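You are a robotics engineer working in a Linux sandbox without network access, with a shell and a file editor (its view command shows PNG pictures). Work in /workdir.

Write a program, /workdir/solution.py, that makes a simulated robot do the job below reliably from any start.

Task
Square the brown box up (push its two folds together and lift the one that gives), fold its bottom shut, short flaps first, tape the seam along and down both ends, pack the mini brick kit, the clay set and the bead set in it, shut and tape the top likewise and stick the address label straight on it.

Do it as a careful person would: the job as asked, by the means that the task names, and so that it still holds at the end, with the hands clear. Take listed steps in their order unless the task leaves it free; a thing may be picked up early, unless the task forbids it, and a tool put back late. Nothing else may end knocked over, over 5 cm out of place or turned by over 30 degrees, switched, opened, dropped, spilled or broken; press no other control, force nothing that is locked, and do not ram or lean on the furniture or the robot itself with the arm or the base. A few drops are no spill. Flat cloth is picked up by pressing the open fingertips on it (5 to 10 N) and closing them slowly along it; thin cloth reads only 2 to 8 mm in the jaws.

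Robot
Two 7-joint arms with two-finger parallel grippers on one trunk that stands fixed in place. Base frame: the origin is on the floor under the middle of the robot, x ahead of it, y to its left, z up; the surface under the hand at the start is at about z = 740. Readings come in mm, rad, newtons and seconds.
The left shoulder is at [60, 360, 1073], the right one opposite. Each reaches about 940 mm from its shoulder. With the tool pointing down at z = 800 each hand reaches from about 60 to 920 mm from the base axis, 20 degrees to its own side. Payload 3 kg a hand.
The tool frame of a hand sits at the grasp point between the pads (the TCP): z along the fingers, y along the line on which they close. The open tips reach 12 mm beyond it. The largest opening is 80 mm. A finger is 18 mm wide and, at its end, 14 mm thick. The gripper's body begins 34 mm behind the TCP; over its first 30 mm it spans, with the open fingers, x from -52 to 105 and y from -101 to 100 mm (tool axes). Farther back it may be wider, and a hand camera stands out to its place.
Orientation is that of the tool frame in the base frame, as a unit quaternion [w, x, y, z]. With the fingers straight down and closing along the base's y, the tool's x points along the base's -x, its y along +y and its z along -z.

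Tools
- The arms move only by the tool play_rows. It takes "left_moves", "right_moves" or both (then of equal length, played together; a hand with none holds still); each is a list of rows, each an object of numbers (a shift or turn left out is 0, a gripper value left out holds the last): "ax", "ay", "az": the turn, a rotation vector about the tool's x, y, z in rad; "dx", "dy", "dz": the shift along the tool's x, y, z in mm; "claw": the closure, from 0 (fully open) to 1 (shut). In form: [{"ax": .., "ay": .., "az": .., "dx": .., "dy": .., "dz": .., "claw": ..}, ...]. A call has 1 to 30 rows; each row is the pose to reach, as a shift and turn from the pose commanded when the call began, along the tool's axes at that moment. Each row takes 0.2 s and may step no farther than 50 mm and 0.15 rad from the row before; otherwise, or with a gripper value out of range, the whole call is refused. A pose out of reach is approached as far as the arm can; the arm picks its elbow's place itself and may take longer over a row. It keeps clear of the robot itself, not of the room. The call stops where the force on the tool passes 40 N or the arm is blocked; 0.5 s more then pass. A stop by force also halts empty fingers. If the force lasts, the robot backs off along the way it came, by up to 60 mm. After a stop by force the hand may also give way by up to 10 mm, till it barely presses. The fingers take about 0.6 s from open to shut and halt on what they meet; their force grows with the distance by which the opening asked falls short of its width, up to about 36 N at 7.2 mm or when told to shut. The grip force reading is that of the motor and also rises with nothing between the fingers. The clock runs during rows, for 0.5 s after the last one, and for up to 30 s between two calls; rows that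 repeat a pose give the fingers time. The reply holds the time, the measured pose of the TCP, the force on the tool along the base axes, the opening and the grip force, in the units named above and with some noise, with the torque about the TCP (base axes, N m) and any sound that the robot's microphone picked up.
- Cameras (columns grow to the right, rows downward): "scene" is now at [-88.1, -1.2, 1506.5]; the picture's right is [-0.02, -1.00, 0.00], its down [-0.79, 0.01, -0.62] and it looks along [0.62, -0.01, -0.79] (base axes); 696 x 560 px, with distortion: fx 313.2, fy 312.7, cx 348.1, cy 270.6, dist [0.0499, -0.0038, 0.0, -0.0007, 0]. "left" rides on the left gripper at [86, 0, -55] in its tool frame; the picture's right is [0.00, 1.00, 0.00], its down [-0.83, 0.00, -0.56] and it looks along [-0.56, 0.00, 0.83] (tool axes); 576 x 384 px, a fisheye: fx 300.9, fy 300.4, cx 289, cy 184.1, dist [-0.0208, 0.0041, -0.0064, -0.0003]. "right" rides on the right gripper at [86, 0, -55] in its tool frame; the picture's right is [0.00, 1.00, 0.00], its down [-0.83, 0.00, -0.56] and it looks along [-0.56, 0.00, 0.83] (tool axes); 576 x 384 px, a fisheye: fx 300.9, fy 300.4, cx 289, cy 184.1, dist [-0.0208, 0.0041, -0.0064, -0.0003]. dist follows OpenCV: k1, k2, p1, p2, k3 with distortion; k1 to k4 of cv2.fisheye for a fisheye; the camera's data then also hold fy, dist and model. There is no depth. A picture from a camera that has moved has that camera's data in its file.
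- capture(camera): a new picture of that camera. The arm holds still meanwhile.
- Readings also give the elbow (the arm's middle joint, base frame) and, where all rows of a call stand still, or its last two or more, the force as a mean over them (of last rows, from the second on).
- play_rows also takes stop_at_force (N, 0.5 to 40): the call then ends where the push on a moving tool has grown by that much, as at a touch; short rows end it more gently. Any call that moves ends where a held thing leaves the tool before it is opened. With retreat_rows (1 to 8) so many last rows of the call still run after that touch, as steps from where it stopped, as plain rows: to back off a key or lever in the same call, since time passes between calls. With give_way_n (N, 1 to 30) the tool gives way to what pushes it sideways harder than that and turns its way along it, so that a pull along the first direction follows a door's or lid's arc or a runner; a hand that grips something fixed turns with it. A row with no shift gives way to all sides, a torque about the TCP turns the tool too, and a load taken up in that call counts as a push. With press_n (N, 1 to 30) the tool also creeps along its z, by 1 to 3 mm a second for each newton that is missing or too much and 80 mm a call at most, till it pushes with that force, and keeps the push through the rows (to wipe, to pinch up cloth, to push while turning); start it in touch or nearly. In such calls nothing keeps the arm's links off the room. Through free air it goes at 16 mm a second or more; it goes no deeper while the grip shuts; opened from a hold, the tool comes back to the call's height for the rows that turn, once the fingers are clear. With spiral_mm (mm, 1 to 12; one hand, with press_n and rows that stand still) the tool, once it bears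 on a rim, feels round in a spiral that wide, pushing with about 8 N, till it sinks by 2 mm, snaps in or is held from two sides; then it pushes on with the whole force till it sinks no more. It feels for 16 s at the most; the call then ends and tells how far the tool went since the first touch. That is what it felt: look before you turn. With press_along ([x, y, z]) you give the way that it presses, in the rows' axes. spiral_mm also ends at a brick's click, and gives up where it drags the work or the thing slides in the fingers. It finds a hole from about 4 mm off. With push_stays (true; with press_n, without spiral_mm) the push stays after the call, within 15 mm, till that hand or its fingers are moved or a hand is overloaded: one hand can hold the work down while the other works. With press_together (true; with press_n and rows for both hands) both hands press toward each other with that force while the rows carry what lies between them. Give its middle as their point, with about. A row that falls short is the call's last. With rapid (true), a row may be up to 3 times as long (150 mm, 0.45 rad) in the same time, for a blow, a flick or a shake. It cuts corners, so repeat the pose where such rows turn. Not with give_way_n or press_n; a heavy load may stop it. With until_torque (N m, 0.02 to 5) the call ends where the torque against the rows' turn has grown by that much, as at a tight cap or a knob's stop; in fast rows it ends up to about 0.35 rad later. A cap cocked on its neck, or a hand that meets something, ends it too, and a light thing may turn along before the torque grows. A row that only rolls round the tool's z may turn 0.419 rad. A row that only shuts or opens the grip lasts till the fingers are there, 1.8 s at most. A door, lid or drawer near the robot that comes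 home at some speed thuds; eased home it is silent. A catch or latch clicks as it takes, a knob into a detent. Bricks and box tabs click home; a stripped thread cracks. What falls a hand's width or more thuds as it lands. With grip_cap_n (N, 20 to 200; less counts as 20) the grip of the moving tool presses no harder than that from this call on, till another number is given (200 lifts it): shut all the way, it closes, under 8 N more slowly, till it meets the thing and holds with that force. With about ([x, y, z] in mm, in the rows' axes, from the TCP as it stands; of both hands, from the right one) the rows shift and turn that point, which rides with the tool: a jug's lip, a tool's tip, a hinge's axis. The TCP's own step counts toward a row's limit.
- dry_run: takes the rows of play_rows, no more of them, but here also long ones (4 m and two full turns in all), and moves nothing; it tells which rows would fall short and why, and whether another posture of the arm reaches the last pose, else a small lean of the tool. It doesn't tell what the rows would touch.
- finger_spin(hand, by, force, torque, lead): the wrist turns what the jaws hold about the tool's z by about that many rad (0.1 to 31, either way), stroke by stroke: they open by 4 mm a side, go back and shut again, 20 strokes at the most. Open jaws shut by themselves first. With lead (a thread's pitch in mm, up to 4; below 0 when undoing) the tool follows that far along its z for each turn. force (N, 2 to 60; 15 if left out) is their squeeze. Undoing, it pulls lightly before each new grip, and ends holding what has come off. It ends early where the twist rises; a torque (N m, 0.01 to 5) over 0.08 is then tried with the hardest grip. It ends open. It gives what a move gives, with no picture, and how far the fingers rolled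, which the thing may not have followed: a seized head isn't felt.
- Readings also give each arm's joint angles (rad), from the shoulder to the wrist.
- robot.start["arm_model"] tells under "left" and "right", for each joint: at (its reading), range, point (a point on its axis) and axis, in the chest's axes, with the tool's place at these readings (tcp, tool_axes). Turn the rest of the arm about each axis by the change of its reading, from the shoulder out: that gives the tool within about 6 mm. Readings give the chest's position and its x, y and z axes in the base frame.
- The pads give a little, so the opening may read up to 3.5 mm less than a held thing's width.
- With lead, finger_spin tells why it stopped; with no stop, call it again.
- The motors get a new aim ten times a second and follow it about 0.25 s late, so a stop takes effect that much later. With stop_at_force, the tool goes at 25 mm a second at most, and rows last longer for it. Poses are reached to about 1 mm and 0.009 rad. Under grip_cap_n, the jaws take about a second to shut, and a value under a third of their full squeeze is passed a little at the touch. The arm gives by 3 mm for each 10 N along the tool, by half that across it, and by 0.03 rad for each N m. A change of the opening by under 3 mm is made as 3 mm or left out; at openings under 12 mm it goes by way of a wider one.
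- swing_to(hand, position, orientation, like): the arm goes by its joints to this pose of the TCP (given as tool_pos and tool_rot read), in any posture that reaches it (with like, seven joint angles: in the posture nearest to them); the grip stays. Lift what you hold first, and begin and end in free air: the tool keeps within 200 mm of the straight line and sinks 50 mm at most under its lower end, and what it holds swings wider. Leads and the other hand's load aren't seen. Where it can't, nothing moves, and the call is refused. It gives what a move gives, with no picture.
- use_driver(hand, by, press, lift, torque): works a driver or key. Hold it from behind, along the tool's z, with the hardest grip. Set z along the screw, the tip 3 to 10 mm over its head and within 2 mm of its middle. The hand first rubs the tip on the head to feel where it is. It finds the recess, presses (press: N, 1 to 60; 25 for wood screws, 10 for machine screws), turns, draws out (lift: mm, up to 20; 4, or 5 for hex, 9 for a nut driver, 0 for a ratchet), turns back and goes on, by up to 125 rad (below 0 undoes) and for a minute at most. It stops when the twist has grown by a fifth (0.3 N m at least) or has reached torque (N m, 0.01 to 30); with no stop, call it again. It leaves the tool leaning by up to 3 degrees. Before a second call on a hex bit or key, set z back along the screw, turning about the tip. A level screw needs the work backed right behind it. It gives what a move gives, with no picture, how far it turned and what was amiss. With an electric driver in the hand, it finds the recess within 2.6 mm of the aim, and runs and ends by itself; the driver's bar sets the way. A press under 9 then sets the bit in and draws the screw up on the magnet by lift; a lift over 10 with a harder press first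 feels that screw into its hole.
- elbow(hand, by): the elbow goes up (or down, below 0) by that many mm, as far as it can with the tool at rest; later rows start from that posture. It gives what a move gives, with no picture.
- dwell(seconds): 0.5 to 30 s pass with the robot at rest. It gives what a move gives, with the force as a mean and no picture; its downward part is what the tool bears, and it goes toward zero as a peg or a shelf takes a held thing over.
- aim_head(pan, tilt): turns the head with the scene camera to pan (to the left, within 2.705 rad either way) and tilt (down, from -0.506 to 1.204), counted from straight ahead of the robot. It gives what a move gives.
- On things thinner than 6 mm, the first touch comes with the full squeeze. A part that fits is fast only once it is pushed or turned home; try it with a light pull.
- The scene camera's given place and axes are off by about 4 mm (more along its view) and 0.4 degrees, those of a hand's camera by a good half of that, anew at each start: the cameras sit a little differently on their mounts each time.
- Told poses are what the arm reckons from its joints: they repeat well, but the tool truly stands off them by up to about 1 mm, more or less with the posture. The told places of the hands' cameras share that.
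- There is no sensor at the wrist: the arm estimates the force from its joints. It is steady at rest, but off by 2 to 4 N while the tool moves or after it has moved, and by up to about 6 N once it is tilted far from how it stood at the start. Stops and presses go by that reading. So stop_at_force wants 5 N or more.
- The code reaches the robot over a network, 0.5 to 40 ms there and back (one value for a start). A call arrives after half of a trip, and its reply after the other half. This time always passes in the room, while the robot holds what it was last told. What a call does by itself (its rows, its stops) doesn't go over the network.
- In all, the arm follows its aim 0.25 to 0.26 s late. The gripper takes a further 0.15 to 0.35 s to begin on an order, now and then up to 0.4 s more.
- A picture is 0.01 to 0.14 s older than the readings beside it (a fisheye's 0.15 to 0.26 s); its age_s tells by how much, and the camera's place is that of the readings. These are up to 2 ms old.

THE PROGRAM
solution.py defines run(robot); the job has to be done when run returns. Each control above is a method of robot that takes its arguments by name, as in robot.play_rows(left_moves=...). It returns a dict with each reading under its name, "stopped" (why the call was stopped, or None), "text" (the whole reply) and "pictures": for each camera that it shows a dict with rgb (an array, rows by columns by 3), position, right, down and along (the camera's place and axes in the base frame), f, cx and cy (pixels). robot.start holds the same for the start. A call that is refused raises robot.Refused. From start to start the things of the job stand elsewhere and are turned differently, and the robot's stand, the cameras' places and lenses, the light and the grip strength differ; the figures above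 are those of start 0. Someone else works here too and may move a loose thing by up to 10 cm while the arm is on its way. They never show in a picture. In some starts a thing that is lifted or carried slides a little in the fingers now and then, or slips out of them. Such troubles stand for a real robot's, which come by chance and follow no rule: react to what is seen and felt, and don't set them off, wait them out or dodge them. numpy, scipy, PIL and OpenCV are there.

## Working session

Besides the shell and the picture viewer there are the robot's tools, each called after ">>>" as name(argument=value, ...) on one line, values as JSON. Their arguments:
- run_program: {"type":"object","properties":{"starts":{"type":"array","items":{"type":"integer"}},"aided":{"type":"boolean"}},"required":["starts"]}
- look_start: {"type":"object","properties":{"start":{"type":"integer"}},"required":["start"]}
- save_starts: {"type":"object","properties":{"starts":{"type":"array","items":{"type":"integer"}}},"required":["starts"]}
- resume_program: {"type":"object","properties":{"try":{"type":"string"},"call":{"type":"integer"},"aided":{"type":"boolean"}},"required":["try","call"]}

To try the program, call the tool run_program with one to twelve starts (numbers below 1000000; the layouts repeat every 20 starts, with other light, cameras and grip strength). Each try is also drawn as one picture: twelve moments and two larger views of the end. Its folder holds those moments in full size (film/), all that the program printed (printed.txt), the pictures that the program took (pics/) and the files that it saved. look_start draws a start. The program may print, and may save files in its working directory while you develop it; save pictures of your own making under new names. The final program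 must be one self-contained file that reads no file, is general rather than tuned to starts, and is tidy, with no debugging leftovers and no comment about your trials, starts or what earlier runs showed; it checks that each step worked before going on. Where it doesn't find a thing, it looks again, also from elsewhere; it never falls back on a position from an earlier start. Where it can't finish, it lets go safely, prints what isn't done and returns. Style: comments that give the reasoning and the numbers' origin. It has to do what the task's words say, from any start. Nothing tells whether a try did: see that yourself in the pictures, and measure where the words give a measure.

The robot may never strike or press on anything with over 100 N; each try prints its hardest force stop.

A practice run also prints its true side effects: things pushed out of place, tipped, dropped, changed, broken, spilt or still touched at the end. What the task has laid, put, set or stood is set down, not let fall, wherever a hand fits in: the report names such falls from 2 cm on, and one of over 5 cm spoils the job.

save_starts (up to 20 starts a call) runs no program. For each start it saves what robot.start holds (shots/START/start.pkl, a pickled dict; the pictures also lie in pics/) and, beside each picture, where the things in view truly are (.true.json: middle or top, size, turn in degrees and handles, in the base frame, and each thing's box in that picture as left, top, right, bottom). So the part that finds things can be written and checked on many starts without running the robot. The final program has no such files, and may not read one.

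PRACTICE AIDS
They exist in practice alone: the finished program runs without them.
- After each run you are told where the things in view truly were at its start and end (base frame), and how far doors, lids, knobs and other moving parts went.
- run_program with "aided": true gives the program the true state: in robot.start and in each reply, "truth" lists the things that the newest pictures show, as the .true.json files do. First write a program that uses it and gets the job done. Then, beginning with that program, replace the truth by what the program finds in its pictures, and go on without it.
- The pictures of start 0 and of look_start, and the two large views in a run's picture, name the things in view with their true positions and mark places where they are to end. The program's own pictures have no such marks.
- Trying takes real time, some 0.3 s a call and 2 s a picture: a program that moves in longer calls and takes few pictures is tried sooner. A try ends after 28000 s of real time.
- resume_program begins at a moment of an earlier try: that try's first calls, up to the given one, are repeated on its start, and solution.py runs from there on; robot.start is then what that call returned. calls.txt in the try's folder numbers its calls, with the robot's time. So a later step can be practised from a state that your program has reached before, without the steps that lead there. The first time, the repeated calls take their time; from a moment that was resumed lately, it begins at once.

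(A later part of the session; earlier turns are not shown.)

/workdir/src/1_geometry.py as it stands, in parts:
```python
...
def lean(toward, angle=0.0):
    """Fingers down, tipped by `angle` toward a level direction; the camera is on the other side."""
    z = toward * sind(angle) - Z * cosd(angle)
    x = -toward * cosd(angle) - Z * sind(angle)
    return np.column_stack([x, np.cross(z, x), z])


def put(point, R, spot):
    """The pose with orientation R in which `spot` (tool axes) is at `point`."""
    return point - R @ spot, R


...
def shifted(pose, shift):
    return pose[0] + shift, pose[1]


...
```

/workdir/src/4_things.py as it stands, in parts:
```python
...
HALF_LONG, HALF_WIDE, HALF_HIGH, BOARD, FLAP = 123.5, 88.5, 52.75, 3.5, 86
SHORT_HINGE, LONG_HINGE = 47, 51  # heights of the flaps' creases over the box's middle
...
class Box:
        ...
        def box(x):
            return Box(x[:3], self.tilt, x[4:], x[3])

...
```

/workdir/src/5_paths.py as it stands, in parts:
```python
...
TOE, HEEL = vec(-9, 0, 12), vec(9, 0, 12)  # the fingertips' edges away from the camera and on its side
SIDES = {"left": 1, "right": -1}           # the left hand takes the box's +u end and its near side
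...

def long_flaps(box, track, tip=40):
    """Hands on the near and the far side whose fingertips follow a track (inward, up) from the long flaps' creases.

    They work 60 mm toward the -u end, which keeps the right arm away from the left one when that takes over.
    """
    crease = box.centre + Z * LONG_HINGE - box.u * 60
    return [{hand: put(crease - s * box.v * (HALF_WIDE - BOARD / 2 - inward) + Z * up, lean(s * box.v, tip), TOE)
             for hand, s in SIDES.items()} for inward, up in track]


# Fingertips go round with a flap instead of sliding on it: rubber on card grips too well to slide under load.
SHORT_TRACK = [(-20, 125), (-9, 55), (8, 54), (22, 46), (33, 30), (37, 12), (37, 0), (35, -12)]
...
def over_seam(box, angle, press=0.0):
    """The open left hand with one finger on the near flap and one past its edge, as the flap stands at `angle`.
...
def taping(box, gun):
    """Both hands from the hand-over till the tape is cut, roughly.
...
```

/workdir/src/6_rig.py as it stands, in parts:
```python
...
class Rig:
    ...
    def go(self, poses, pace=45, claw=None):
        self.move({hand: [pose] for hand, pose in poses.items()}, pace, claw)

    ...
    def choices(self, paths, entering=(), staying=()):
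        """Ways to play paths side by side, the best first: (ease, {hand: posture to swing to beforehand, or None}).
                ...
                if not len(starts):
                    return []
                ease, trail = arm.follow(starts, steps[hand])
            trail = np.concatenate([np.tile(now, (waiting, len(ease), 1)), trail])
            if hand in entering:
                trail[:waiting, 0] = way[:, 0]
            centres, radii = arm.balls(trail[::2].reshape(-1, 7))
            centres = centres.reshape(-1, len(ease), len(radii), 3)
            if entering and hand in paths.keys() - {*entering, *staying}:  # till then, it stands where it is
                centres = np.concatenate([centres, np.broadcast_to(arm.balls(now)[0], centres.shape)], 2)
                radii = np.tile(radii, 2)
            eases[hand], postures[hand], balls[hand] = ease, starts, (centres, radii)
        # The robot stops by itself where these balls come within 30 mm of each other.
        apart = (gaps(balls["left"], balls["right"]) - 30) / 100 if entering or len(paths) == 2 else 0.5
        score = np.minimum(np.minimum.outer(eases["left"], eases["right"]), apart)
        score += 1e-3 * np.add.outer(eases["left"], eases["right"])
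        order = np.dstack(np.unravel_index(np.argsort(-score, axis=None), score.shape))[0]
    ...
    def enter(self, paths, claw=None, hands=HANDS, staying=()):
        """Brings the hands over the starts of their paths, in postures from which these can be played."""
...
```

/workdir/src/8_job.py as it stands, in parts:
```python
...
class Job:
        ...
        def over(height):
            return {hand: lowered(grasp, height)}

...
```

```bash
cd /workdir; cat src/8_job.py
```

```text
# ---------------------------------------------------------------------------------- the job
GIVE = 0.62  # mm by which the two hands together give way to each newton between them


class Job:
    """The steps of the task.  Each looks again before it touches, and checks what it has done."""

    def __init__(self, robot):
        self.rig = Rig(robot)
        self.flat = Thing("brown box", "brown", [brick((-FLAT_LONG, FLAT_LONG), (-FLAT_WIDE, FLAT_WIDE), (0, 9))])
        self.sets = [set_of(name) for name in SETS]  # those that are not packed yet
        self.gun = Thing("tape gun", "red", GUN_RED, GUN_BODY)
        self.label, self.leaflet = Label(), Leaflet()
        self.box = self.edge = None
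        self.unloaded = {}

    @property
    def fixed(self):
        return [thing for thing in (self.gun, self.label, self.leaflet) if thing.place is not None]

    @property
    def plan(self):
        return Planner(self.rig, self.edge, self.gun, self.fixed, self.sets)

    # ------------------------------------------------------------------------------ looking
    def home(self, *hands, shift=(0, 0, 0)):
        self.rig.enter({hand: [shifted(HOME[hand], shift)] for hand in hands or HANDS}, claw=0)

    def search(self, things):
        """Looks for the things from above, and from other places till they are all found."""
        for shift in ((0, 0, 0), (-90, 70, 40), (90, -70, 40), (60, 130, 0), (-60, -130, 0)):
            self.home(shift=shift)
            views = self.rig.look("scene", *HANDS)
            self.edge = self.edge or table_edge(views[0])
            things = [thing for thing in things if not thing.find(views)]
            if not set(things) - {self.leaflet}:
                return
        raise Trouble(f"the {things[0].name} was not found")

    def survey(self):
        self.rig.call("aim_head", pan=-0.25, tilt=0.95)
        self.search([self.flat, *self.sets, self.gun, self.label, self.leaflet])

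    def still_there(self, thing, *cameras):
        """Looks from close by.  Tells whether the thing is near enough to where it was for the hands to go on."""
        before = thing.place
        if not thing.find(self.rig.look(*cameras)):
            self.search([thing])
            return False
        return norm((thing.place - before)[:2]) < 15 and abs(wrap(thing.place[2] - before[2])) < 8

    def see_box(self, *cameras, loose=5.0):
        """Fits the box to new pictures.  Tells how far it is from where it was taken to be."""
        views, before = self.rig.look(*cameras), self.box
        box, match = before.refit(views, loose=loose)
        for dx, dy in sorted(itertools.product(range(-100, 101, 50), repeat=2), key=norm)[1:]:
            if match > 0.55:
                break
            box, match = max((box, match), before.moved(before.place + (dx, dy, 0)).refit(views, 30, loose),
                             key=lambda pair: pair[1])
        if match < 0.35:
            raise Trouble("the box does not stand as it should")
        self.box = box
        return norm((box.place - before.place) * (1, 1, 2))

    # ------------------------------------------------------------------------------ the sets
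    def take(self, thing, onward):
        """Picks a set up with the hand that can also follow onward(grasp).  Gives the hand and its grasp."""
        width = SETS[thing.name][2]
        for _ in range(5):
            others = Obstacles([other for other in self.sets + self.fixed if other is not thing])
            options = []
            for hand, grasp in itertools.product(HANDS, set_grasps(thing)):
                pose = grasp_at(thing.place, grasp)
                path = [pose, raised(pose, 1010), *onward(grasp)]
                paths = {other: path if other == hand else [HOME[other]] * len(path) for other in HANDS}
                room = others.room(swept([pose], hand_points(width + 14)))
                options.append((min(self.plan.ease(paths), 0.3) + min(room - 4, 0) / 10, hand, grasp, paths))
            _, hand, grasp, paths = max(options, key=lambda option: option[0])
            self.rig.enter(paths, claw=0)
            self.rig.go({hand: shifted(grasp_at(thing.place, grasp), Z * 75)})
            if not self.still_there(thing, hand):
                continue
            pose = grasp_at(thing.place, grasp)
            try:
                self.rig.go({hand: shifted(pose, Z * 25)}, claw=1 - (width + 14) / 80)
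                self.rig.go({hand: pose}, 10)
            except Stopped:
                self.rig.go({hand: shifted(pose, Z * 75)})
                continue
            self.rig.grip(hand, 1)
            self.rig.go({hand: shifted(pose, Z * 20)}, 10)
            if abs(self.rig.opening(hand) - width) < 6:
                return hand, grasp
            self.rig.go({hand: pose}, 10)
            self.rig.grip(hand, 0)
        raise Trouble(f"the {thing.name} could not be picked up")

    def let_go(self, hand, room):
        """Opens the fingers by `room` mm."""
        self.rig.grip(hand, max(0, 1 - (self.rig.opening(hand) + room) / 80))

    def make_room(self, points):
        """Sets aside the sets that lie among the points."""
        for thing in self.sets:
            if Obstacles([thing]).room(points) < Planner.ROOM:
                place = self.plan.aside(thing, np.vstack([points, self.box_points()]))
                hand, grasp = self.take(thing, lambda grasp: [grasp_at(place, grasp)])
                start, pose = self.rig.aim[hand], grasp_at(place, grasp)
                self.rig.move({hand: [raised(start, 875), raised(pose, 875), shifted(pose, Z * 12)]}, 25)
                self.rig.go({hand: shifted(pose, Z * 0.5)}, 5)
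                self.let_go(hand, 14)
                self.rig.go({hand: shifted(pose, Z * 75)})
                thing.place = place

    def box_points(self):
        return edge_points(self.box.parts() if self.box else placed(self.flat.shape, self.flat.place), 20)

    def splay(self):
        rig = self.rig
        self.approach(lambda: both(splay(self.box)), 0.5)
        poses = splay(self.box)
        rig.move(both(poses[:3]), 25)
        rig.move(both(poses[3:]), 7)
        self.box.flaps[6:] = -87

    def pack_set(self):
        rig, thing = self.rig, self.sets[0]

        def lowered(grasp, height):
            """The hand over the box, turned whichever way round is nearer to how it picks the set up."""
            return min((into_box(self.box, thing.name, end, height) for end in (1, -1)),
                       key=lambda pose: round(-pose[1][:, 0] @ grasp_at(thing.place, grasp)[1][:, 0], 1))

        self.see_box("scene", *HANDS)
        hand, grasp = self.take(thing, lambda grasp: [lowered(grasp, 190), lowered(grasp, 0)])
        width = rig.opening(hand)

        def over(height):
            return {hand: lowered(grasp, height)}

        rig.move({hand: [raised(rig.aim[hand], 1010), raised(over(0)[hand], 1010)]}, 35)
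        rig.go(over(75), 25)
        rig.go(over(12), 15)
        rig.feel(over, lambda: rig.force(hand)[2], 5, np.arange(9, -7, -2.0))
        if rig.opening(hand) < width - 6:
            raise Trouble(f"the {thing.name} slipped out of the fingers")
        self.let_go(hand, 9)
        rig.go(over(110), 25)
        self.sets.remove(thing)

    # ------------------------------------------------------------------------------ squaring
    def slide(self, goal):
        """Slides the flat box under the fingertips of both hands."""
        rig, place = self.rig, self.flat.place
        rig.enter(both([on_flat(place, 100), on_flat(place, 0), on_flat(goal, 0)]), claw=0.2)
        rig.go(on_flat(place, 100))
        if not self.still_there(self.flat, "scene", *HANDS):
            return
        place = self.flat.place
        rig.go(on_flat(place, 12), 30)
        height = rig.feel(lambda height: on_flat(place, height), lambda: min(rig.force(hand)[2] for hand in HANDS),
                          7, np.arange(6, -9, -1.5))
        if height is not None:
            rig.move(both([on_flat(place + (goal - place) * share, height) for share in (0.25, 0.5, 0.75, 1)]), 8)
            self.flat.place = goal
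        rig.go(on_flat(self.flat.place, 100), 25)
        self.still_there(self.flat, "scene", *HANDS)

    def reach_folds(self):
        """Brings the hands over the two folds, after making room for them."""
        for _ in range(6):
            place = self.plan.flat_place(self.flat.place)
            self.make_room(Planner.flat_points(place))
            if norm(place - self.flat.place) > 1:
                self.slide(place)
                continue
            self.rig.enter(opening_up(place), claw=0.4)
            self.rig.go(folds(place, squeeze=-16, height=100))
            if self.still_there(self.flat, "scene", *HANDS):
                return
        raise Trouble("there is no room to square the box")

    def squeeze(self, u):
        """The force with which the hands press toward each other."""
        return (self.rig.force("left") - self.rig.force("right")) @ u / 2

    def open_up(self):
        """Pushes the folds together and lifts the right one, till the box stands open."""
        rig, place = self.rig, self.flat.place
        u = heading(place[2])
        for force in (24, 30, 33):
            rig.move(both([folds(place, squeeze=-16, height=height) for height in (20, 0)]), 25)
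            free = self.squeeze(u)
            overlap = rig.feel(lambda overlap: folds(place, squeeze=overlap), lambda: self.squeeze(u), 8, np.arange(-2, 21, 3.0))
            if overlap is None:
                raise Trouble("the hands did not meet the box's folds")
            touch = overlap - GIVE * (self.squeeze(u) - free)
            rig.go(folds(place, 7, touch + GIVE * 10), 6)
            rig.go(folds(place, 7, touch + GIVE * force), 4)  # the walls part at 13 to 24 N
            rig.move(both([folds(place, 14, touch + GIVE * 17), folds(place, 21, touch + GIVE * 10)]), 7)
            # A box that has only tilted is 6 mm longer than one that has opened, which adds 10 N.
            if self.squeeze(u) - free < 15:
                break
            rig.move(both([folds(place, squeeze=touch + 3), folds(place, squeeze=-16)]), 8)
        else:
            raise Trouble("the box's folds did not give")
        rig.move(both([folds(place, angle, touch + np.interp(angle, (21, 45), (6, 1.5))) for angle in range(28, OPEN_ANGLE + 1, 5)]), 10)
        self.box = opened(place)

    def set_creases(self):
        """Shears the box well past square, so that its creases spring back to square and no farther."""
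        rig, box = self.rig, self.box
        way = overfold(box)
        rig.go({"right": shifted(way[0], Z * 12)}, 8)
        rise = rig.feel(lambda rise: {"right": shifted(way[0], Z * rise)}, lambda: rig.force("right")[2], 8,
                        np.arange(8, -9, -2.0)) or 0
        away = shifted(rig.aim["left"], box.u * 20 + Z * 30)
        rig.move({"left": [away, (away[0] + box.u * 90 + Z * 240, away[1])]}, 35)
        way = [shifted(pose, Z * rise) for pose in way]
        rig.move({"right": way}, 7)
        rig.call("dwell", seconds=6)
        rig.move({"right": way[:1:-1]}, 9)
        rig.move({"right": [shifted(way[2], Z * 10 - box.u * 12), shifted(way[2], Z * 130 - box.u * 30)]}, 25)
        self.see_box("scene", *HANDS)

    # ------------------------------------------------------------------------------ turning the box
    def approach(self, paths, claw):
        """Brings the hands to the start of paths(), and again if the box is then seen to have been moved."""
        for _ in range(4):
            planned = paths()
            self.make_room(sweep(planned))
            self.rig.enter(planned, claw)
            self.rig.go({hand: path[0] for hand, path in planned.items()})
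            if self.see_box("scene", *HANDS) < 20:
                return
        raise Trouble("the box keeps moving")

    def carry(self, planned):
        """Takes the box by its end walls and sets it down as planned."""
        rig = self.rig

        def way():
            return Carry(self.box, planned.goal, planned.roll)

        self.make_room(Planner.carry_points(planned))
        self.approach(lambda: way().whole(), Carry.CLAW)
        carry = way()
        rig.move(both(carry.arrive()), 25)
        gap = rig.feel(lambda gap: carry.hands(0, gap), lambda: self.squeeze(carry.box.u), 8, np.arange(4, -12, -1.5))
        if gap is None:
            raise Trouble("the hands did not meet the box's ends")
        rig.go(carry.hands(0, gap, height=carry.LIFT), 20)
        rig.move(both(carry.travel(gap)), 25)
        rise = rig.feel(lambda rise: carry.hands(1, gap, rise), lambda: sum(rig.force(hand)[2] for hand in HANDS), 6,
                        np.arange(6, -9, -2.0))
        rise = (rise or 0) + 1
        rig.move(both([carry.hands(1, 3, rise), carry.hands(1, 12, rise)]), 4)
        rig.move(both(carry.leave()[1:]), 30)
        self.box = self.box.moved(carry.goal.place, carry.goal.tilt)
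        self.see_box("scene", *HANDS)

    def turn_bottom_up(self):
        self.carry(self.plan.to_bottom_work(self.box))

    def lay_down(self):
        self.carry(self.plan.to_side(self.box))

    def stand_up(self):
        self.carry(self.plan.to_upright(self.box))

    def bring_near(self):
        """Draws the upright box to its work place by one flap."""
        rig, goal = self.rig, self.plan.top_work(self.box)

        def way(hand, end):
            boxes = [self.box.moved(self.box.place + (goal.place - self.box.place) * share) for share in np.linspace(0, 1, 5)]
            return {hand: [pinch_flap(self.box, hand, end, 70)] + [pinch_flap(box, hand, end) for box in boxes]}

        hand, end = max(itertools.product(HANDS, (1, -1)), key=lambda grip: self.plan.ease(way(*grip)))
        self.make_room(self.plan.work_points(goal))
        self.home(*set(HANDS) - {hand})
        self.approach(lambda: way(hand, end), 0.3)
        path = way(hand, end)[hand]
        rig.move({hand: path[:2]}, 20)
        rig.grip(hand, 1)
        rig.move({hand: path[2:]}, 10)
        rig.grip(hand, 0.5)
        rig.go({hand: shifted(path[-1], Z * 70)}, 25)
        self.box = self.box.moved(goal.place)

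    # ------------------------------------------------------------------------------ the flaps
    def fold_short_flaps(self):
        """Folds both short flaps in as far as there is room under them, so that they stay down."""
        rig, empty = self.rig, self.box.tilt == 180
        track = SHORT_TRACK + (DEEP_TRACK if empty else [(34, -16)])
        self.approach(lambda: both(short_flaps(self.box, track)), 0)
        poses = short_flaps(self.box, track)
        rig.move(both(poses[:2]), 25)
        rig.move(both(poses[2:]), 6)
        rig.call("dwell", seconds=1.5)
        rig.move(both(poses[:6:-1] + short_flaps(self.box, [(35, 0), (35, 60)])), 12)
        self.box.flaps[self.box.upper][:2] = 95 if empty else 67

    def hold_down(self, hand, pose, force):
        """Lowers a hand from a few mm over pose(0) till it presses with that force."""
        rig = self.rig
        for depth in np.arange(-3, 10, 1.2):
            rig.go({hand: pose(depth)})
            if rig.force(hand)[2] - self.unloaded[hand] > force:
                return

    def unload(self, *hands):
        """Notes what the hands' force readings are in free air."""
        self.unloaded.update({hand: self.rig.force(hand)[2] for hand in hands})

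    def fold_bottom_long_flaps(self):
        """Folds both long flaps at once, since one hand alone would push the light box away."""
        rig = self.rig
        self.approach(lambda: both(long_flaps(self.box, LONG_TRACK)), 0.7)
        poses = long_flaps(self.box, LONG_TRACK)
        rig.move(both(poses[:2]), 25)
        self.unload(*HANDS)
        rig.move(both(poses[2:]), 6)
        self.hold_down("right", lambda depth: long_flaps(self.box, [(46, 2 - depth)])[0]["right"], 13)
        rig.move(only("left", poses[-2:1:-1] + poses[:1]), 12)

    def fold_top_long_flaps(self):
        """The left hand holds the short flaps down while the right one brings the far flap over them."""
        rig, box = self.rig, self.box
        scoop = long_flaps(box, SCOOP_TRACK, 25)
        rig.enter({"left": [over_short_flaps(box, height) for height in (60, 2)] + [over_short_flaps(box, 2)] * (len(scoop) - 1),
                   "right": [scoop[0]["right"]] + [pose["right"] for pose in scoop]}, 0)
        rig.go({"left": over_short_flaps(box, 55)})
        rig.go({"left": over_short_flaps(box, 0)}, 7)
        for hand in ("right", "left"):
            rig.enter(only(hand, scoop), 0.7)
            rig.move(only(hand, scoop[:2]), 30)
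            self.unload(hand)
            rig.move(only(hand, scoop[2:]), 8)
            if hand == "right":
                self.hold_down("right", lambda depth: long_flaps(box, [(46, 2 - depth)], 25)[0]["right"], 16)
                rig.go({"left": over_short_flaps(box, 110)}, 20)
        rig.move(only("left", scoop[-2:-5:-1] + long_flaps(box, LONG_TRACK[:1], 25)), 12)

    def hand_over(self):
        """The left hand takes over both long flaps from the right one."""
        rig, box = self.rig, self.box
        rig.enter(taping(box, self.gun.place), 0, hands=["left"])
        rig.go({"left": shifted(over_seam(box, 30), Z * 30)})
        self.unload("left")
        rig.move({"left": [over_seam(box, angle) for angle in range(30, 86, 5)]}, 7)
        self.hold_down("left", lambda depth: over_seam(box, 90, depth), 14)
        rig.go({"right": shifted(rig.aim["right"], Z * 45 + box.v * 25)}, 12)
        self.hold_down("left", lambda depth: over_seam(box, 90, depth + 3), 18)
        box.flaps[box.upper] = 90

    # ------------------------------------------------------------------------------ taping
    def fetch_gun(self):
        rig = self.rig
        for _ in range(5):
            paths = taping(self.box, self.gun.place)
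            paths["left"][0] = paths["left"][1]
            rig.enter(paths, 0.2, hands=["right"], staying=["left"])
            rig.go({"right": shifted(grasp_at(self.gun.place, PLAIN_GRASP), Z * 110)})
            before = self.gun.place
            if not self.gun.find(rig.look("right")):
                rig.go({"right": raised(rig.aim["right"], rig.TRAVEL)})
                self.gun.find(rig.look("right", "scene"))
                continue
            if norm(self.gun.place - before) > 15:
                continue
            pose = grasp_at(self.gun.place, PLAIN_GRASP)
            rig.go({"right": shifted(pose, Z * 40)})
            rig.go({"right": pose}, 15)
            rig.grip("right", 1)
            if abs(rig.opening("right") - 22) < 4:
                return
            rig.grip("right", 0.2)
        raise Trouble("the tape gun could not be picked up")

    def roll(self, stations, rest, sunk):
        """Runs the roller through stations (along, up, facing, pitch) on the box's faces, pressing with 8 N.

        `facing` is the way the face looks: 0 toward +u, 90 up, 180 toward -u.  The hand is aimed past the
        face by what it gives under that force.  `sunk` is how far the face has been felt to lie below
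        its nominal place; the new value is returned.
        """
        rig, box = self.rig, self.box
        for along, up, facing, pitch in stations:
            normal = box.u * cosd(facing) + Z * sind(facing)
            roller = box.top - box.u * along + Z * up
            pose = shifted(gun_pose(box, PLAIN_GRASP, along, up, pitch), normal * (ROLLER_RADIUS - sunk))
            swing = np.cross(box.v, roller + normal * ROLLER_RADIUS - pose[0])
            give = 0.25 * normal + 3e-5 * swing * (swing @ normal)  # mm a newton: straight, and by 0.03 rad a N m
            rig.go({"right": shifted(pose, -8 * give)}, 9)
            sunk += np.clip((8 - (rig.force("right") - rest) @ normal) * (give @ normal) * 0.6, -2, 1.5)
        return sunk

    def start_tape(self):
        """Lays the tape up the first end and far enough along the seam to hold the flaps."""
        rig = self.rig
        rig.move({"right": taping(self.box, self.gun.place)["right"][3:5]}, 40)
        self.see_box("scene", loose=1.0)
        box = self.box
        rig.move({"right": [gun_pose(box, PLAIN_GRASP, along, -55, 92) for along in (-165, -147)]}, 25)
        self.rest = rig.force("right")
        along = rig.feel(lambda along: {"right": gun_pose(box, PLAIN_GRASP, along, -55, 92)},
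                         lambda: rig.force("right") @ box.u, 5, np.arange(-141, -114, 2.5))
        if along is None:
            raise Trouble("the tape gun did not meet the box")
        # The roller's measured place on the wall tells where the box is, better than the cameras do.
        tcp, R = rig.pose("right")
        roller = tcp + R @ PLAIN_GRASP[1].T @ (GUN_ROLLER - GUN_GRIP)
        error = (roller - box.top) @ box.u - HALF_LONG - ROLLER_RADIUS
        self.box = box.moved(box.place + (*box.u[:2] * error, 0))
        self.roll([(-HALF_LONG, up, 0, 92) for up in (-55, -55, -40, -25, -12, 0)], self.rest, 1)
        self.sunk = self.roll([(-HALF_LONG, 0, facing, 92 - facing / 15) for facing in (22, 45, 68, 90)]
                              + [(along, 0, 90, 80) for along in (-112, -100, -88, -75, -62)], self.rest, 0)

    def make_way(self):
        """The tape holds the flaps now, so the left hand moves off the seam and only keeps the box in place."""
        rig, box = self.rig, self.box
        rig.move({"left": [over_seam(box, 90, -12), beside_seam(box, 18), beside_seam(box, 8)]}, 12)
        self.unload("left")
        self.hold_down("left", lambda depth: beside_seam(box, -depth), 16)

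    def finish_tape(self):
        stations = np.linspace(-45, HALF_LONG, 11)
        sunk = self.roll([(along, 0, 90, np.interp(along, (-62, HALF_LONG), (80, 42))) for along in stations],
                         self.rest, self.sunk)
        self.sunk = self.roll([(HALF_LONG, 0, facing, 42 - (facing - 90) / 9) for facing in (112, 135, 158, 180)]
                              + [(HALF_LONG, up, 180, 30) for up in (-12, -25, -40, -52, -62)], self.rest, min(sunk, 1))

    def cut_tape(self):
        rig, box = self.rig, self.box
        rig.sounds = ""
        for pitch in range(35, 66, 5):
            self.sunk = self.roll([(HALF_LONG, -62, 180, pitch)], self.rest, self.sunk)
            if "snap" in rig.sounds:
                break
        rig.move({"right": [gun_pose(box, PLAIN_GRASP, 165, -62, pitch), gun_pose(box, PLAIN_GRASP, 180, 80, 55)]}, 15)

    def return_gun(self):
        rig = self.rig
        pose = grasp_at(self.gun.place, PLAIN_GRASP)
        rig.go({"left": beside_seam(self.box, 60)}, 15)
        rig.move({"right": [raised(pose, rig.aim["right"][0][2]), shifted(pose, Z * 15)]}, 40)
        rig.feel(lambda height: {"right": shifted(pose, Z * height)}, lambda: rig.force("right")[2], 5,
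                 np.arange(6, -5, -2.0))
        rig.grip("right", 0.2)
        rig.go({"right": shifted(pose, Z * 110)}, 30)

    def steps(self):
        def tape(end):
            return [(f"hold the {end} shut", self.hand_over), ("pick up the tape gun", self.fetch_gun),
                    (f"tape the {end}'s first end", self.start_tape), ("make way for the tape gun", self.make_way),
                    (f"tape the {end}'s seam", self.finish_tape), ("cut the tape", self.cut_tape),
                    ("put the tape gun back", self.return_gun)]

        return [("find the things", self.survey), ("reach the box's folds", self.reach_folds),
                ("open the box up", self.open_up), ("square the box", self.set_creases),
                ("turn its bottom up", self.turn_bottom_up), ("fold the bottom's short flaps", self.fold_short_flaps),
                ("fold the bottom's long flaps", self.fold_bottom_long_flaps), *tape("bottom"),
                ("lay the box down", self.lay_down), ("stand the box up", self.stand_up),
                ("draw the box near", self.bring_near), ("open the top wide", self.splay),
                *[(f"pack the {name}", self.pack_set) for name in SETS],
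                ("fold the top's short flaps", self.fold_short_flaps),
                ("fold the top's long flaps", self.fold_top_long_flaps), *tape("top")]
```

```bash
cd /workdir; cat dev/t5.py dev/mock.py dev/replay.py dev/lg.sh; cat /tmp/dbg.py | head -50; ls runs; ls runs/025_start7
```

```text
exec(open('/workdir/dev/t3.py').read().split("if __name__")[0])
import traceback
def mockrun(n):
    L,th=world(n); M=Mock(n); J=Job(M); rig=J.rig
    real={'brown box':L['brown box'],'brick kit':th['mini brick kit'].place,'clay set':th['clay set'].place,'bead set':th['bead set'].place,'tape gun':th['red tape gun'].place,'address label':th['address label'].place,'leaflet':th['box leaflet'].place}
    def find(s,views):
        if s.place is None: s.place=np.array(real[s.name],float)
        return True
    Thing.find=find; rig.look=lambda *c:[None]*len(c); J.edge=(vec(L['edge'][0],0,TABLE),X); J.see_box=lambda *a,**k:0
    def feel(poses,push,goal,depths):
        d=depths[len(depths)//3]; rig.go(poses(d)); M.t+=.7*len(depths)//3; return d
    rig.feel=feel; J.hold_down=lambda h,p,f:rig.go({h:p(0)})
    g0=rig.grip
    def grip(h,c):
        g0(h,c)
        if c==1: f=sys._getframe(1); M.w[h]=f.f_locals.get('width',22); rig.reply=M.reply()
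    rig.grip=grip
    o=f'{n:2d}'; t0=time.time(); s0=J.slide; a0=J.take
    def slide(g): nonlocal o; o+=f' slide{(g-J.flat.place).round()}'; s0(g)
    def take(t,w):
        nonlocal o; r=a0(t,w); room=Obstacles([x for x in J.sets+J.fixed if x is not t]).room(swept([grasp_at(t.place,r[1])],hand_points(SETS[t.name][2]+14))); o+=f" {t.name[:2]}{r[0][0].upper()}"+(f'(room {room:.0f})' if room<5 else ''); return r
    J.slide=slide; J.take=take
    for k,(_,st) in enumerate(J.steps()):
        M.gap=999; M.room=9; sw=M.swings
        try: st()
        except Trouble as e: o+=f' FAIL {k} {st.__name__}: {e} line {traceback.extract_tb(e.__traceback__)[-2].lineno}'; break
        if M.gap<30: o+=f' gap{k}={M.gap:.0f}'+(f' {M.where}\n' if os.environ.get('V') else '')
        if M.room<.06: o+=f' lim{k}={M.room:.2f}'
        if st.__name__ in('turn_bottom_up','bring_near','lay_down'): o+=f' {J.box.place.astype(int)}'
    print(o,f'| sim {M.t:.0f}s swings {M.swings} cpu {time.time()-t0:.0f}',flush=True)
if __name__=='__main__':
    for n in eval(sys.argv[1]): mockrun(n)
exec(open('/workdir/dev/core.py').read())
import time
def layout(n):
    n%=20; T=truths(n); L=pickle.load(open('/workdir/dev/layouts.pkl','rb'))[n]; out={'edge':(L[1][0][0],X.copy())}
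    extra={6:{'red tape gun':dict(centre=[429,-596],yaw=10)},15:{'red tape gun':dict(centre=[429,-496],yaw=10)}}
    T.update(extra.get(n,{}))
    for k in('brown box','mini brick kit','clay set','bead set','address label','red tape gun','box leaflet'):
        if k in T: out[k]=true_place(k,T[k])
        else: out[k]=None
    return out
def true_place(k,g):
    c=vec(*g['centre'][:2],g['yaw'])
    if k=='brown box': c[:2]+=85*heading(c[2])[:2]; c[2]+=180
    if k=='box leaflet': c[2]+=90; c[:2]-=92*heading(c[2])[:2]
    if k=='address label': c[2]+=270
    return c
def q2R(q): return Rotation.from_quat([q[1],q[2],q[3],q[0]]).as_matrix()
class Mock:
    class Refused(Exception): pass
    def __init__(s,n):
        s.start=pickle.load(open(f'/workdir/shots/{n%20}/start.pkl','rb')); s.arms={h:Arm(s.start,h) for h in HANDS}
        s.q={h:np.array([s.start[h+'_joint angles']]) for h in HANDS}; s.cmd={h:(np.array(s.start[h+'_tool_pos']),q2R(s.start[h+'_tool_rot'])) for h in HANDS}
        s.w={h:80. for h in HANDS}; s.t=0; s.calls=0; s.swings=0; s.gap=999; s.room=9
    def reply(s,text=''):
        s.calls+=1; r=dict(stopped=None,text=text,clock=round(s.t,1))
        for h in HANDS:
            p,R,_,_=s.arms[h].forward(s.q[h]); x,y,z,w=Rotation.from_matrix(R[0]).as_quat()
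            r.update({h+'_tool_pos':p[0].tolist(),h+'_tool_rot':[w,x,y,z],h+'_ft_force':[0,0,0],h+'_wrist_torque':[0,0,0],h+'_grip_width':s.w[h],h+'_joint angles':s.q[h][0].tolist()})
        return r
    def play_rows(s,**kw):
        rows={h:kw[h+'_moves'] for h in HANDS if h+'_moves' in kw}; base=dict(s.cmd); s.t+=.5
        assert len({len(r) for r in rows.values()})==1
        for i in range(len(next(iter(rows.values())))):
            s.t+=.2
            for h in rows:
                r=rows[h][i]; p=base[h][0]+base[h][1]@[r['dx'],r['dy'],r['dz']]; R=base[h][1]@Rotation.from_rotvec([r['ax'],r['ay'],r['az']]).as_matrix()
                assert norm(p-s.cmd[h][0])<50 and norm(rotvec(R.T@s.cmd[h][1]))<.15
                s.cmd[h]=(p,R)
                if 'claw' in r: assert 0<=r['claw']<=1; s.w[h]=80*(1-r['claw'])
                for _ in range(5): s.q[h],miss=s.arms[h].approach(s.q[h],(p,R))
                a=s.arms[h]; s.room=min(s.room,np.minimum(s.q[h]-a.low,a.high-s.q[h]).min())
                if miss[0]>.01: return s.reply(f'{h} out of reach {s.q[h]}')
            (cl,rl),(cr,rr)=(s.arms[h].balls(s.q[h]) for h in HANDS); d=cdist(cl[0],cr[0])-rl[:,None]-rr
            if d.min()<s.gap:
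                s.gap=d.min(); f=sys._getframe(); st=[]
                while f: 
                    if f.f_code.co_filename.endswith(('8_job.py',)): st.append(f'{f.f_code.co_name}:{f.f_lineno}')
                    f=f.f_back
                s.where=f"{st} row {i} balls {[int(x) for x in np.unravel_index(d.argmin(),d.shape)]} L{s.cmd['left'][0].round()} {s.q['left'][0]} R{s.cmd['right'][0].round()} {s.q['right'][0]}"
        return s.reply()
    def swing_to(s,hand,position,orientation,like):
        s.q[hand]=np.array([like]); s.cmd[hand]=(np.array(position),q2R(orientation)); s.t+=3; s.swings+=1; return s.reply()
    def dwell(s,seconds): s.t+=seconds; return s.reply()
    def aim_head(s,**k): return s.reply()
"""Mock robot set to a checkpoint: J, M = at('025_start7', 6)"""
exec(open('/workdir/dev/mock.py').read())
H=open('/workdir/dev/harness.py').read(); exec(H[H.index('def freeze'):])
def at(run,k):
    s=pickle.loads(pickle.load(open(f'/workdir/runs/{run}/marks.pkl','rb'))[k]); M=Mock(int(run.split('start')[1]))
    M.start=dict(s['last'],arm_model=s['arm_model']); M.arms={h:Arm(M.start,h) for h in HANDS}; M.q={h:np.array([s['last'][h+'_joint angles']]) for h in HANDS}; M.cmd=dict(s['aim'])
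    J=Job(M); J.__dict__.update(thaw(s['job'])); J.rig.aim,J.rig.first=dict(s['aim']),s['first']; J.see_box=lambda *a,**k:0
    return J,M
def gap(M):
    (cl,rl),(cr,rr)=(M.arms[h].balls(M.q[h]) for h in HANDS); d=cdist(cl[0],cr[0])-rl[:,None]-rr; i,j=np.unravel_index(d.argmin(),d.shape); return round(d.min()),int(i),int(j),cl[0][i].round(),cr[0][j].round()
#!/bin/bash
# lg.sh run fromstep [tostep]
awk -v a="== $2 " -v b="== ${3:-999} " 'index($0,a)==1{p=1} index($0,b)==1{p=0} p' /workdir/runs/$1/log.txt | grep -v -E "capture|^  File|^    |Traceback|cpu" | sed 's/STOP.*/STOP/; s/  */ /g; s/\[ /[/g' | cut -c1-${W:-170}
src=open('/workdir/dev/t5.py').read().rsplit("if __name__",1)[0]
exec(src)
e0=Rig.enter
def enter(s,paths,claw=None,hands=HANDS,staying=()):
    try: return e0(s,paths,claw,hands,staying)
    except Trouble:
        above={h for h in hands if h in paths}
        print('enter fail',{h:[p[0].round() for p in v][:6] for h,v in paths.items()},{h:(s.aim[h][0].round(),s.joints(h).round(1)) for h in HANDS})
        print([round(c[0],2) for c in s.choices(paths,above,staying)[:5]],{h:round(s.choices({h:paths[h]})[0][0],2) for h in paths})
        raise
Rig.enter=enter
for n in eval(sys.argv[1]): mockrun(n)
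002_start1
003_start7
004_start7
005_start7
006_start7
007_start7
008_start7
009_start7
010_start7
011_start7
012_start7
013_start7
014_start7
015_start7
016_start7
017_start7
018_start7
019_start7
020_start14
020_start15
020_start3
020_start4
020_start6
021_start0
021_start2
021_start7
022_start7
023_start7
024_start0
024_start7
025_start7
calls.txt
film
film.png
log.txt
marks.pkl
pics
printed.txt
record.pkl
solution.py
```

```bash
cd /workdir; dev/lg.sh 025_start7 4 7 | cut -c1-260 | tail -50
```

```text
== 4 turn its bottom up (call 38, 51s)
 #39 54s enter L[469 -43 1130] F[0 0 1] w48 R[470 -451 1130] F[0 0 -1] w48 
 #40 56s enter R[450 -475 1131] F[0 -1 -2] w30 
 #41 58s swing swing_to L[456 -108 1130] F[0 2 2] w48 
 #42 59s enter L[456 -108 1130] F[0 2 2] w30 R[450 -475 1131] F[0 -1 -2] w30 
 #43 61s approach L[455 -108 975] F[0 1 2] w30 R[449 -474 976] F[-1 -1 -1] w30 
 refit [469.1 -291.6 89.1] -> [470.4 -290.2 89.8] skew 1.3 flaps [-0. -0. 2. -1. 2. 1. -1. 0.] match 0.73 true [469. -292. 828.5 -91. 0. ]
 #47 63s carry L[455 -144 866] F[0 1 0] w30 R[454 -437 866] F[0 -2 -1] w30 
 #48 64s feel L[455 -147 866] F[0 0 3] w30 R[454 -432 866] F[-1 -2 -2] w30 
 #49 64s feel L[455 -149 866] F[1 1 2] w30 R[454 -432 866] F[-1 -2 -2] w30 
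 #50 65s feel L[454 -151 866] F[3 1 1] w30 R[453 -430 867] F[-1 -2 -1] w30 box[469 -289 742] y-91 w89 b-0,-0,0,0 t-0,-0,0,0 
 #51 66s feel L[455 -152 866] F[0 1 1] w30 R[454 -429 866] F[-1 -2 -2] w30 
 #52 66s feel L[455 -152 866] F[0 6 2] w30 R[453 -429 866] F[-1 -6 -1] w30 box[469 -291 742] y-91 w90 b-0,-0,0,0 t-0,-0,0,0 
 #53 67s feel L[456 -152 866] F[0 8 2] w30 R[453 -428 866] F[-1 -9 -2] w30 box[469 -292 742] y-91 w91 b-0,-0,0,0 t-0,-0,0,0 
 #54 68s feel L[456 -152 866] F[1 12 2] w30 R[453 -428 867] F[-2 -11 -2] w30 box[469 -293 742] y-91 w91 b-0,-0,0,0 t-0,-0,0,0 
 #55 70s carry L[456 -152 1032] F[1 12 0] w30 R[453 -429 1034] F[0 -11 -3] w30 box[468 -294 908] y-91 w91 b-0,-0,0,0 t-0,-0,0,0 
 #56 74s carry L[517 -75 904] F[4 8 1] w30 R[413 -332 905] F[-5 -12 -3] w30 box[348 -159 891] y-112 w92 b-0,-0,0,0 t-0,-0,0,0 
 #57 75s feel L[517 -76 898] F[5 7 2] w30 R[414 -332 898] F[-5 -12 -4] w30 box[349 -159 884] y-112 w91 b-0,-0,0,0 t-0,-0,0,0 
 #58 76s feel L[518 -76 896] F[4 8 1] w30 R[414 -332 896] F[-6 -10 -4] w30 box[349 -158 882] y-112 w91 b-0,-0,0,0 t-0,-0,0,0 
 #59 76s feel L[518 -76 894] F[3 10 1] w30 R[414 -332 895] F[-5 -11 -3] w30 box[349 -159 881] y-112 w91 b-0,-0,0,0 t-0,-0,0,0 
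 #60 77s feel L[517 -75 893] F[3 7 4] w30 R[414 -332 893] F[-6 -10 -5] w30 box[349 -158 878] y-112 w91 b-0,-0,0,0 t-0,-0,0,0 
 #61 78s feel L[518 -76 892] F[3 5 7] w30 R[414 -332 891] F[-5 -12 -2] w30 box[350 -158 877] y-112 w90 b-0,-0,0,0 t-0,-0,1,0 
 #62 78s feel L[518 -76 890] F[3 4 8] w30 R[413 -332 890] F[-4 -13 1] w30 box[350 -158 876] y-112 w90 b-0,-0,0,0 t-0,-0,1,0 
 #63 80s carry L[521 -64 889] F[0 -5 1] w30 R[408 -344 890] F[-1 -1 -4] w30 box[349 -157 876] y-112 w90 b-0,-0,0,0 t-0,-0,1,0 
 #64 82s carry L[534 -34 1002] F[-1 -4 2] w30 R[395 -375 1002] F[-1 -1 -4] w30 
 refit [430. -190. 68.] -> [426.2 -186.1 67.3] skew -0.4 flaps [1. 1. 4. -2. 1. 1. 7. 3.] match 0.75 true [429.5 -190. 876. -112. 90. ]
== 5 fold the bottom's short flaps (call 67, 82s)
 #68 83s enter L[534 -34 1130] F[0 -4 1] w30 R[395 -375 1131] F[-1 -1 -5] w30 
 #69 86s swing swing_to L[502 -5 1130] F[0 -1 0] w30 
 #70 89s swing swing_to R[350 -366 1130] F[-1 0 0] w30 
 #71 90s enter L[502 -5 1130] F[-1 -2 1] w80 R[350 -367 1130] F[-1 -1 0] w80 
 #72 91s approach L[502 -5 1060] F[1 -2 -1] w80 R[351 -367 1060] F[1 0 1] w80 
 refit [426.2 -186.1 67.3] -> [428.5 -189.9 68. ] skew 0.4 flaps [0. 1. 3. -0. 0. 1. 7. 1.] match 0.73 true [429.5 -190. 876. -112. 90. ]
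 #76 93s fold_short_flaps L[498 -19 990] F[-1 0 0] w80 R[359 -361 990] F[-1 0 1] w80 box[349 -157 876] y-112 w90 b2,1,0,0 t-0,-0,1,0 
 #77 100s fold_short_flaps L[485 -50 902] F[-2 -4 5] w80 R[372 -330 902] F[0 4 3] w80 box[349 -157 876] y-112 w89 b164,164,0,0 t-0,-0,1,0 
 #78 102s fold_short_flaps dwell L[485 -50 902] F[-1 -4 5] w80 box[349 -157 876] y-112 w89 b165,164,0,0 t-0,-0,1,0 
 #79 104s fold_short_flaps L[481 -60 995] F[0 -1 1] w80 R[375 -320 995] F[-2 0 -1] w80 box[348 -157 876] y-112 w89 b94,94,0,0 t-0,-0,1,0 
== 6 fold the bottom's long flaps (call 79, 104s)
 #80 106s enter L[482 -59 1130] F[0 -1 -1] w80 R[375 -321 1130] F[0 -1 -1] w80 
 #81 111s enter R[542 -300 1130] F[0 -1 -2] w24 
 #82 114s swing swing_to L[270 -191 1130] F[-2 2 -2] w80 
 #83 115s enter L[270 -191 1130] F[-2 2 -2] w24 R[542 -301 1130] F[-1 0 0] w24 
 #84 116s approach L[270 -191 1046] F[1 1 2] w24 R[542 -301 1045] F[-1 -2 -2] w24 
 refit [428.5 -189.9 68. ] -> [429.1 -193.4 68.7] skew 3.6 flaps [95. 95. 1. 0. -4. 1. 4. 2.] match 0.63 true [428.5 -189.5 876. -112. 90. ]
 #88 117s fold_bottom_long_flaps L[270 -190 1046] F[1 1 2] w24 R[544 -303 1046] F[-1 0 -2] w24 | left hand out of reach, approached as far as the arm can: row 1 (row 1: t
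<run_path>.Stopped: a pose was out of reach

== end (call 88, 117s)
```

```bash
cd /workdir; cat dev/t7.py; cat dev/t3.py | head -30; cat dev/core.py
```

```text
exec(open('/workdir/dev/t3.py').read().split("if __name__")[0])
L,th=world(7); rig=Rig(Mock(7)); T=list(th.values()); AL,AR=rig.arms['left'],rig.arms['right']
def hold(box,yaw,tip,along):
    y=box.u*cosd(yaw)-box.v*sind(yaw); z=lean(np.cross(y,Z),tip)[:,2]
    return put(box.top+box.u*along,np.column_stack([np.cross(y,z),y,z]),HEEL)
def rights(box,gun,grasp):
    take=grasp_at(gun,grasp)
    run=[gun_pose(box,grasp,*s) for s in((-185,110,90),(-165,-55,92),(-135,-55,92),(-135,0,90),(-62,12,80),(123,12,42),(135,0,35),(135,-60,30),(150,-60,60),(170,80,55))]
    pre=[raised(take,1130),take,raised(take,run[0][0][2])]
    a=subdivide({'r':pre+run[:5]},40,.14)['r']; b=subdivide({'r':run[4:]},40,.14)['r']
    q=AR.postures(a[0],200); e,Q=AR.follow(q,a+b); k=e>.1
    Q=Q[:,k]; C,r=AR.balls(Q[:len(a)].reshape(-1,7)); C=C.reshape(len(a),-1,len(r),3)
    return e[k],Q,(C,r)
if __name__=='__main__':
  for tilt in(180,0):
   for pl in((415,-190,68),(430,-130,68),(460,-190,68),(460,-190,55),(430,-250,75)):
    box=Box(pl,tilt); o=f'{tilt} {pl}'
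    for gp in(0,20):
        e,Q,B=rights(box,T[4].place,(GUN_GRIP,lean(X,gp))); o+=f' | gp{gp} n{len(e)}'
        if not len(e): continue
        for yaw,tip,along in((20,30,-58),(20,38,-58),(-20,30,-52),(-20,38,-52)):
            q=AL.postures(hold(box,yaw,tip,along)); el,_=AL.follow(q,[hold(box,yaw,tip,along)]); q=q[el>.15]; c,r=AL.balls(q)
            g=gaps((np.broadcast_to(c,(len(B[0]),*c.shape)),r),B).max(0); o+=f' {g.max():.0f}/{(g>45).sum()}'
    print(o,flush=True)
exec(open('/workdir/dev/mock.py').read())
LL=pickle.load(open('/workdir/dev/layouts.pkl','rb'))
def world(n):
    L=layout(n); th={'mini brick kit':set_of('brick kit'),'clay set':set_of('clay set'),'bead set':set_of('bead set'),'address label':Label(),'red tape gun':Thing('gun','red',GUN_RED,GUN_BODY),'box leaflet':Leaflet()}
    for k,t in th.items(): t.place=L[k]
    if th['red tape gun'].place is None: th['red tape gun'].place=LL[n][0]['gun']
    if th['box leaflet'].place is None: th['box leaflet'].place=vec(L['edge'][0]+510,L['brown box'][1],0)
    return L,th
if __name__=='__main__':
  for n in eval(sys.argv[1]):
    L,th=world(n); rig=Rig(Mock(n)); T=list(th.values()); P=Planner(rig,(vec(L['edge'][0],0,TABLE),X),T[4],T[3:],T[:3]); t0=time.time()
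    def tag(pts): return ''.join(t.name[1] for t in T[:3] if Obstacles([t]).room(pts)<5)
    pl=P.flat_place(L['brown box']); o=f"{n:2d} e{L['edge'][0]:.0f} slide {pl-L['brown box']} {tag(P.flat_points(pl))} {time.time()-t0:.0f}s"
    c=P.to_bottom_work(opened(pl))
    if c is None: print(o,'no W'); continue
    o+=f" W{c.goal.place} {[round(P.ease(s),2) for s in [c.whole()]+P.work_stages(c.goal)]} {tag(np.vstack([P.carry_points(c),P.work_points(c.goal)]))} {time.time()-t0:.0f}s"
    c=P.to_side(c.goal)
    if c is None: print(o,'no M'); continue
    o+=f" M{c.goal.place} {P.ease(c.whole()):.2f} {tag(P.carry_points(c))} {time.time()-t0:.0f}s"
    w=P.top_work_place(c.goal)
    if w is None: print(o,'no W2'); continue
    b=c.goal.moved(w,0); o+=f" W2{w} {[round(P.ease(s),2) for s in P.work_stages(b)]} {tag(P.work_points(b))} direct {P.ease(Carry(c.goal,b,65).whole()):.2f} {time.time()-t0:.0f}s"
    print(o.replace('np.float64',''),flush=True)
import glob,json,pickle,sys,os
for f in sorted(glob.glob('/workdir/src/[1-9]_*.py')): exec(compile(open(f).read(),f,'exec'))
np.set_printoptions(suppress=True,precision=1,linewidth=200)
def load(f):
    f=f[:-4] if f.endswith('.png') else f
    p=json.load(open(f+'.json')); p['rgb']=cv2.imread(f+'.png')[...,::-1].copy(); return p
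def truths(n):
    T={}
    for f in glob.glob(f'/workdir/shots/{n}/pics/*.true.json'):
        for t in json.load(open(f))['things']: T[t['name']]=t
    return T
def tile(ims,cols):
    H=max(i.shape[0] for i in ims);W=max(i.shape[1] for i in ims)
    ims=[np.pad(i,((0,H-i.shape[0]+2),(0,W-i.shape[1]+2),(0,0))) for i in ims]
    while len(ims)%cols: ims.append(np.zeros_like(ims[0]))
    return np.vstack([np.hstack(ims[i:i+cols]) for i in range(0,len(ims),cols)])
def show(view,shapes=(),mask=None):
    h=view.hsv.copy(); h[...,0]%=360; im=np.clip(cv2.cvtColor(h,cv2.COLOR_HSV2BGR)*130,0,255).astype(np.uint8); im[~view.valid]//=3
    if mask is not None:
        cv2.drawContours(im,cv2.findContours(mask.astype(np.uint8),cv2.RETR_LIST,cv2.CHAIN_APPROX_NONE)[0],-1,(255,255,0),1)
    for parts in shapes:
        w,n=outline(view,parts)
        for p in view.pixels(w@np.vstack(parts)): cv2.circle(im,tuple(np.round(p*4).astype(int).tolist()),3,(0,255,255),-1,shift=2)
    return im
```

```bash
cd /workdir; python - <<'E'
import re
p='src/5_paths.py'; s=open(p).read()
a=s.index('def long_flaps'); b=s.index('# Fingertips go round')
s=s[:a]+'''def long_flaps(box, track):
    """Hands on the near and the far side whose fingertips follow a track (inward, up) from the long flaps' creases.

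    They lean toward the box, the right one more and more, to leave the left one room for taking over.
    """
    crease = box.centre + Z * LONG_HINGE - box.u * 50
    return [{hand: put(crease - s * box.v * (HALF_WIDE - BOARD / 2 - inward) + Z * up,
                       lean(s * box.v, 25 if hand == "left" else np.interp(inward, (-30, 30), (25, 42))), TOE)
             for hand, s in SIDES.items()} for inward, up in track]


'''+s[b:]
open(p,'w').write(s)
for p in('src/7_plan.py','src/8_job.py'):
    s=open(p).read()
    s=s.replace('SCOOP_TRACK, 25)','SCOOP_TRACK)').replace('[(46, 2 - depth)], 25)','[(46, 2 - depth)])').replace('LONG_TRACK[:1], 25)','LONG_TRACK[:1])')
    s=s.replace('''        rig.enter(taping(box, self.gun.place), 0, hands=["left"])
        rig.go({"left": shifted(over_seam(box, 30), Z * 30)})''','''        paths = taping(box, self.gun.place)
        if rig.choices(paths, staying=["left"])[0][0] < 0.05:
            rig.enter(paths, hands=["left"])
        rig.go({"left": shifted(over_seam(box, 30), Z * 30)}, claw=0)''')
    open(p,'w').write(s)
p='src/6_rig.py'; s=open(p).read()
s=s.replace("if entering and hand in paths.keys()","if (entering or staying) and hand in paths.keys()")
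open(p,'w').write(s)
E
cd dev; V=1 OMP_NUM_THREADS=1 python t5.py "[7]" | cut -c1-330
```

```text
 7 [ 430 -190   68] [ 480 -200   90] FAIL 16 bring_near: the arms find no posture for the next step line 233 | sim 257s swings 9 cpu 11
```

```bash
cd /workdir/dev; OMP_NUM_THREADS=1 python /tmp/dbg.py "[7]" | cut -c1-700
```

```text
enter fail {'left': [array([ 393., -200.,  990.]), array([ 393., -200.,  920.]), array([ 381., -189.,  920.]), array([ 370., -178.,  920.]), array([ 359., -168.,  920.]), array([ 350., -158.,  920.])]} {'left': (array([ 470.,  230., 1130.]), array([[ 0.3,  0.1,  0.1,  2.2, -0. ,  0.9,  0.4]])), 'right': (array([ 500., -440., 1130.]), array([[-1.7, -0.6,  1.3,  2. ,  0.4,  1.7, -0.6]]))}
[np.float64(-0.35), np.float64(-0.35), np.float64(-0.35), np.float64(-0.35), np.float64(-0.35)] {'left': np.float64(0.5)}
 7 [ 430 -190   68] [ 480 -200   90] FAIL 16 bring_near: the arms find no posture for the next step line 5 | sim 257s swings 9 cpu 11
```

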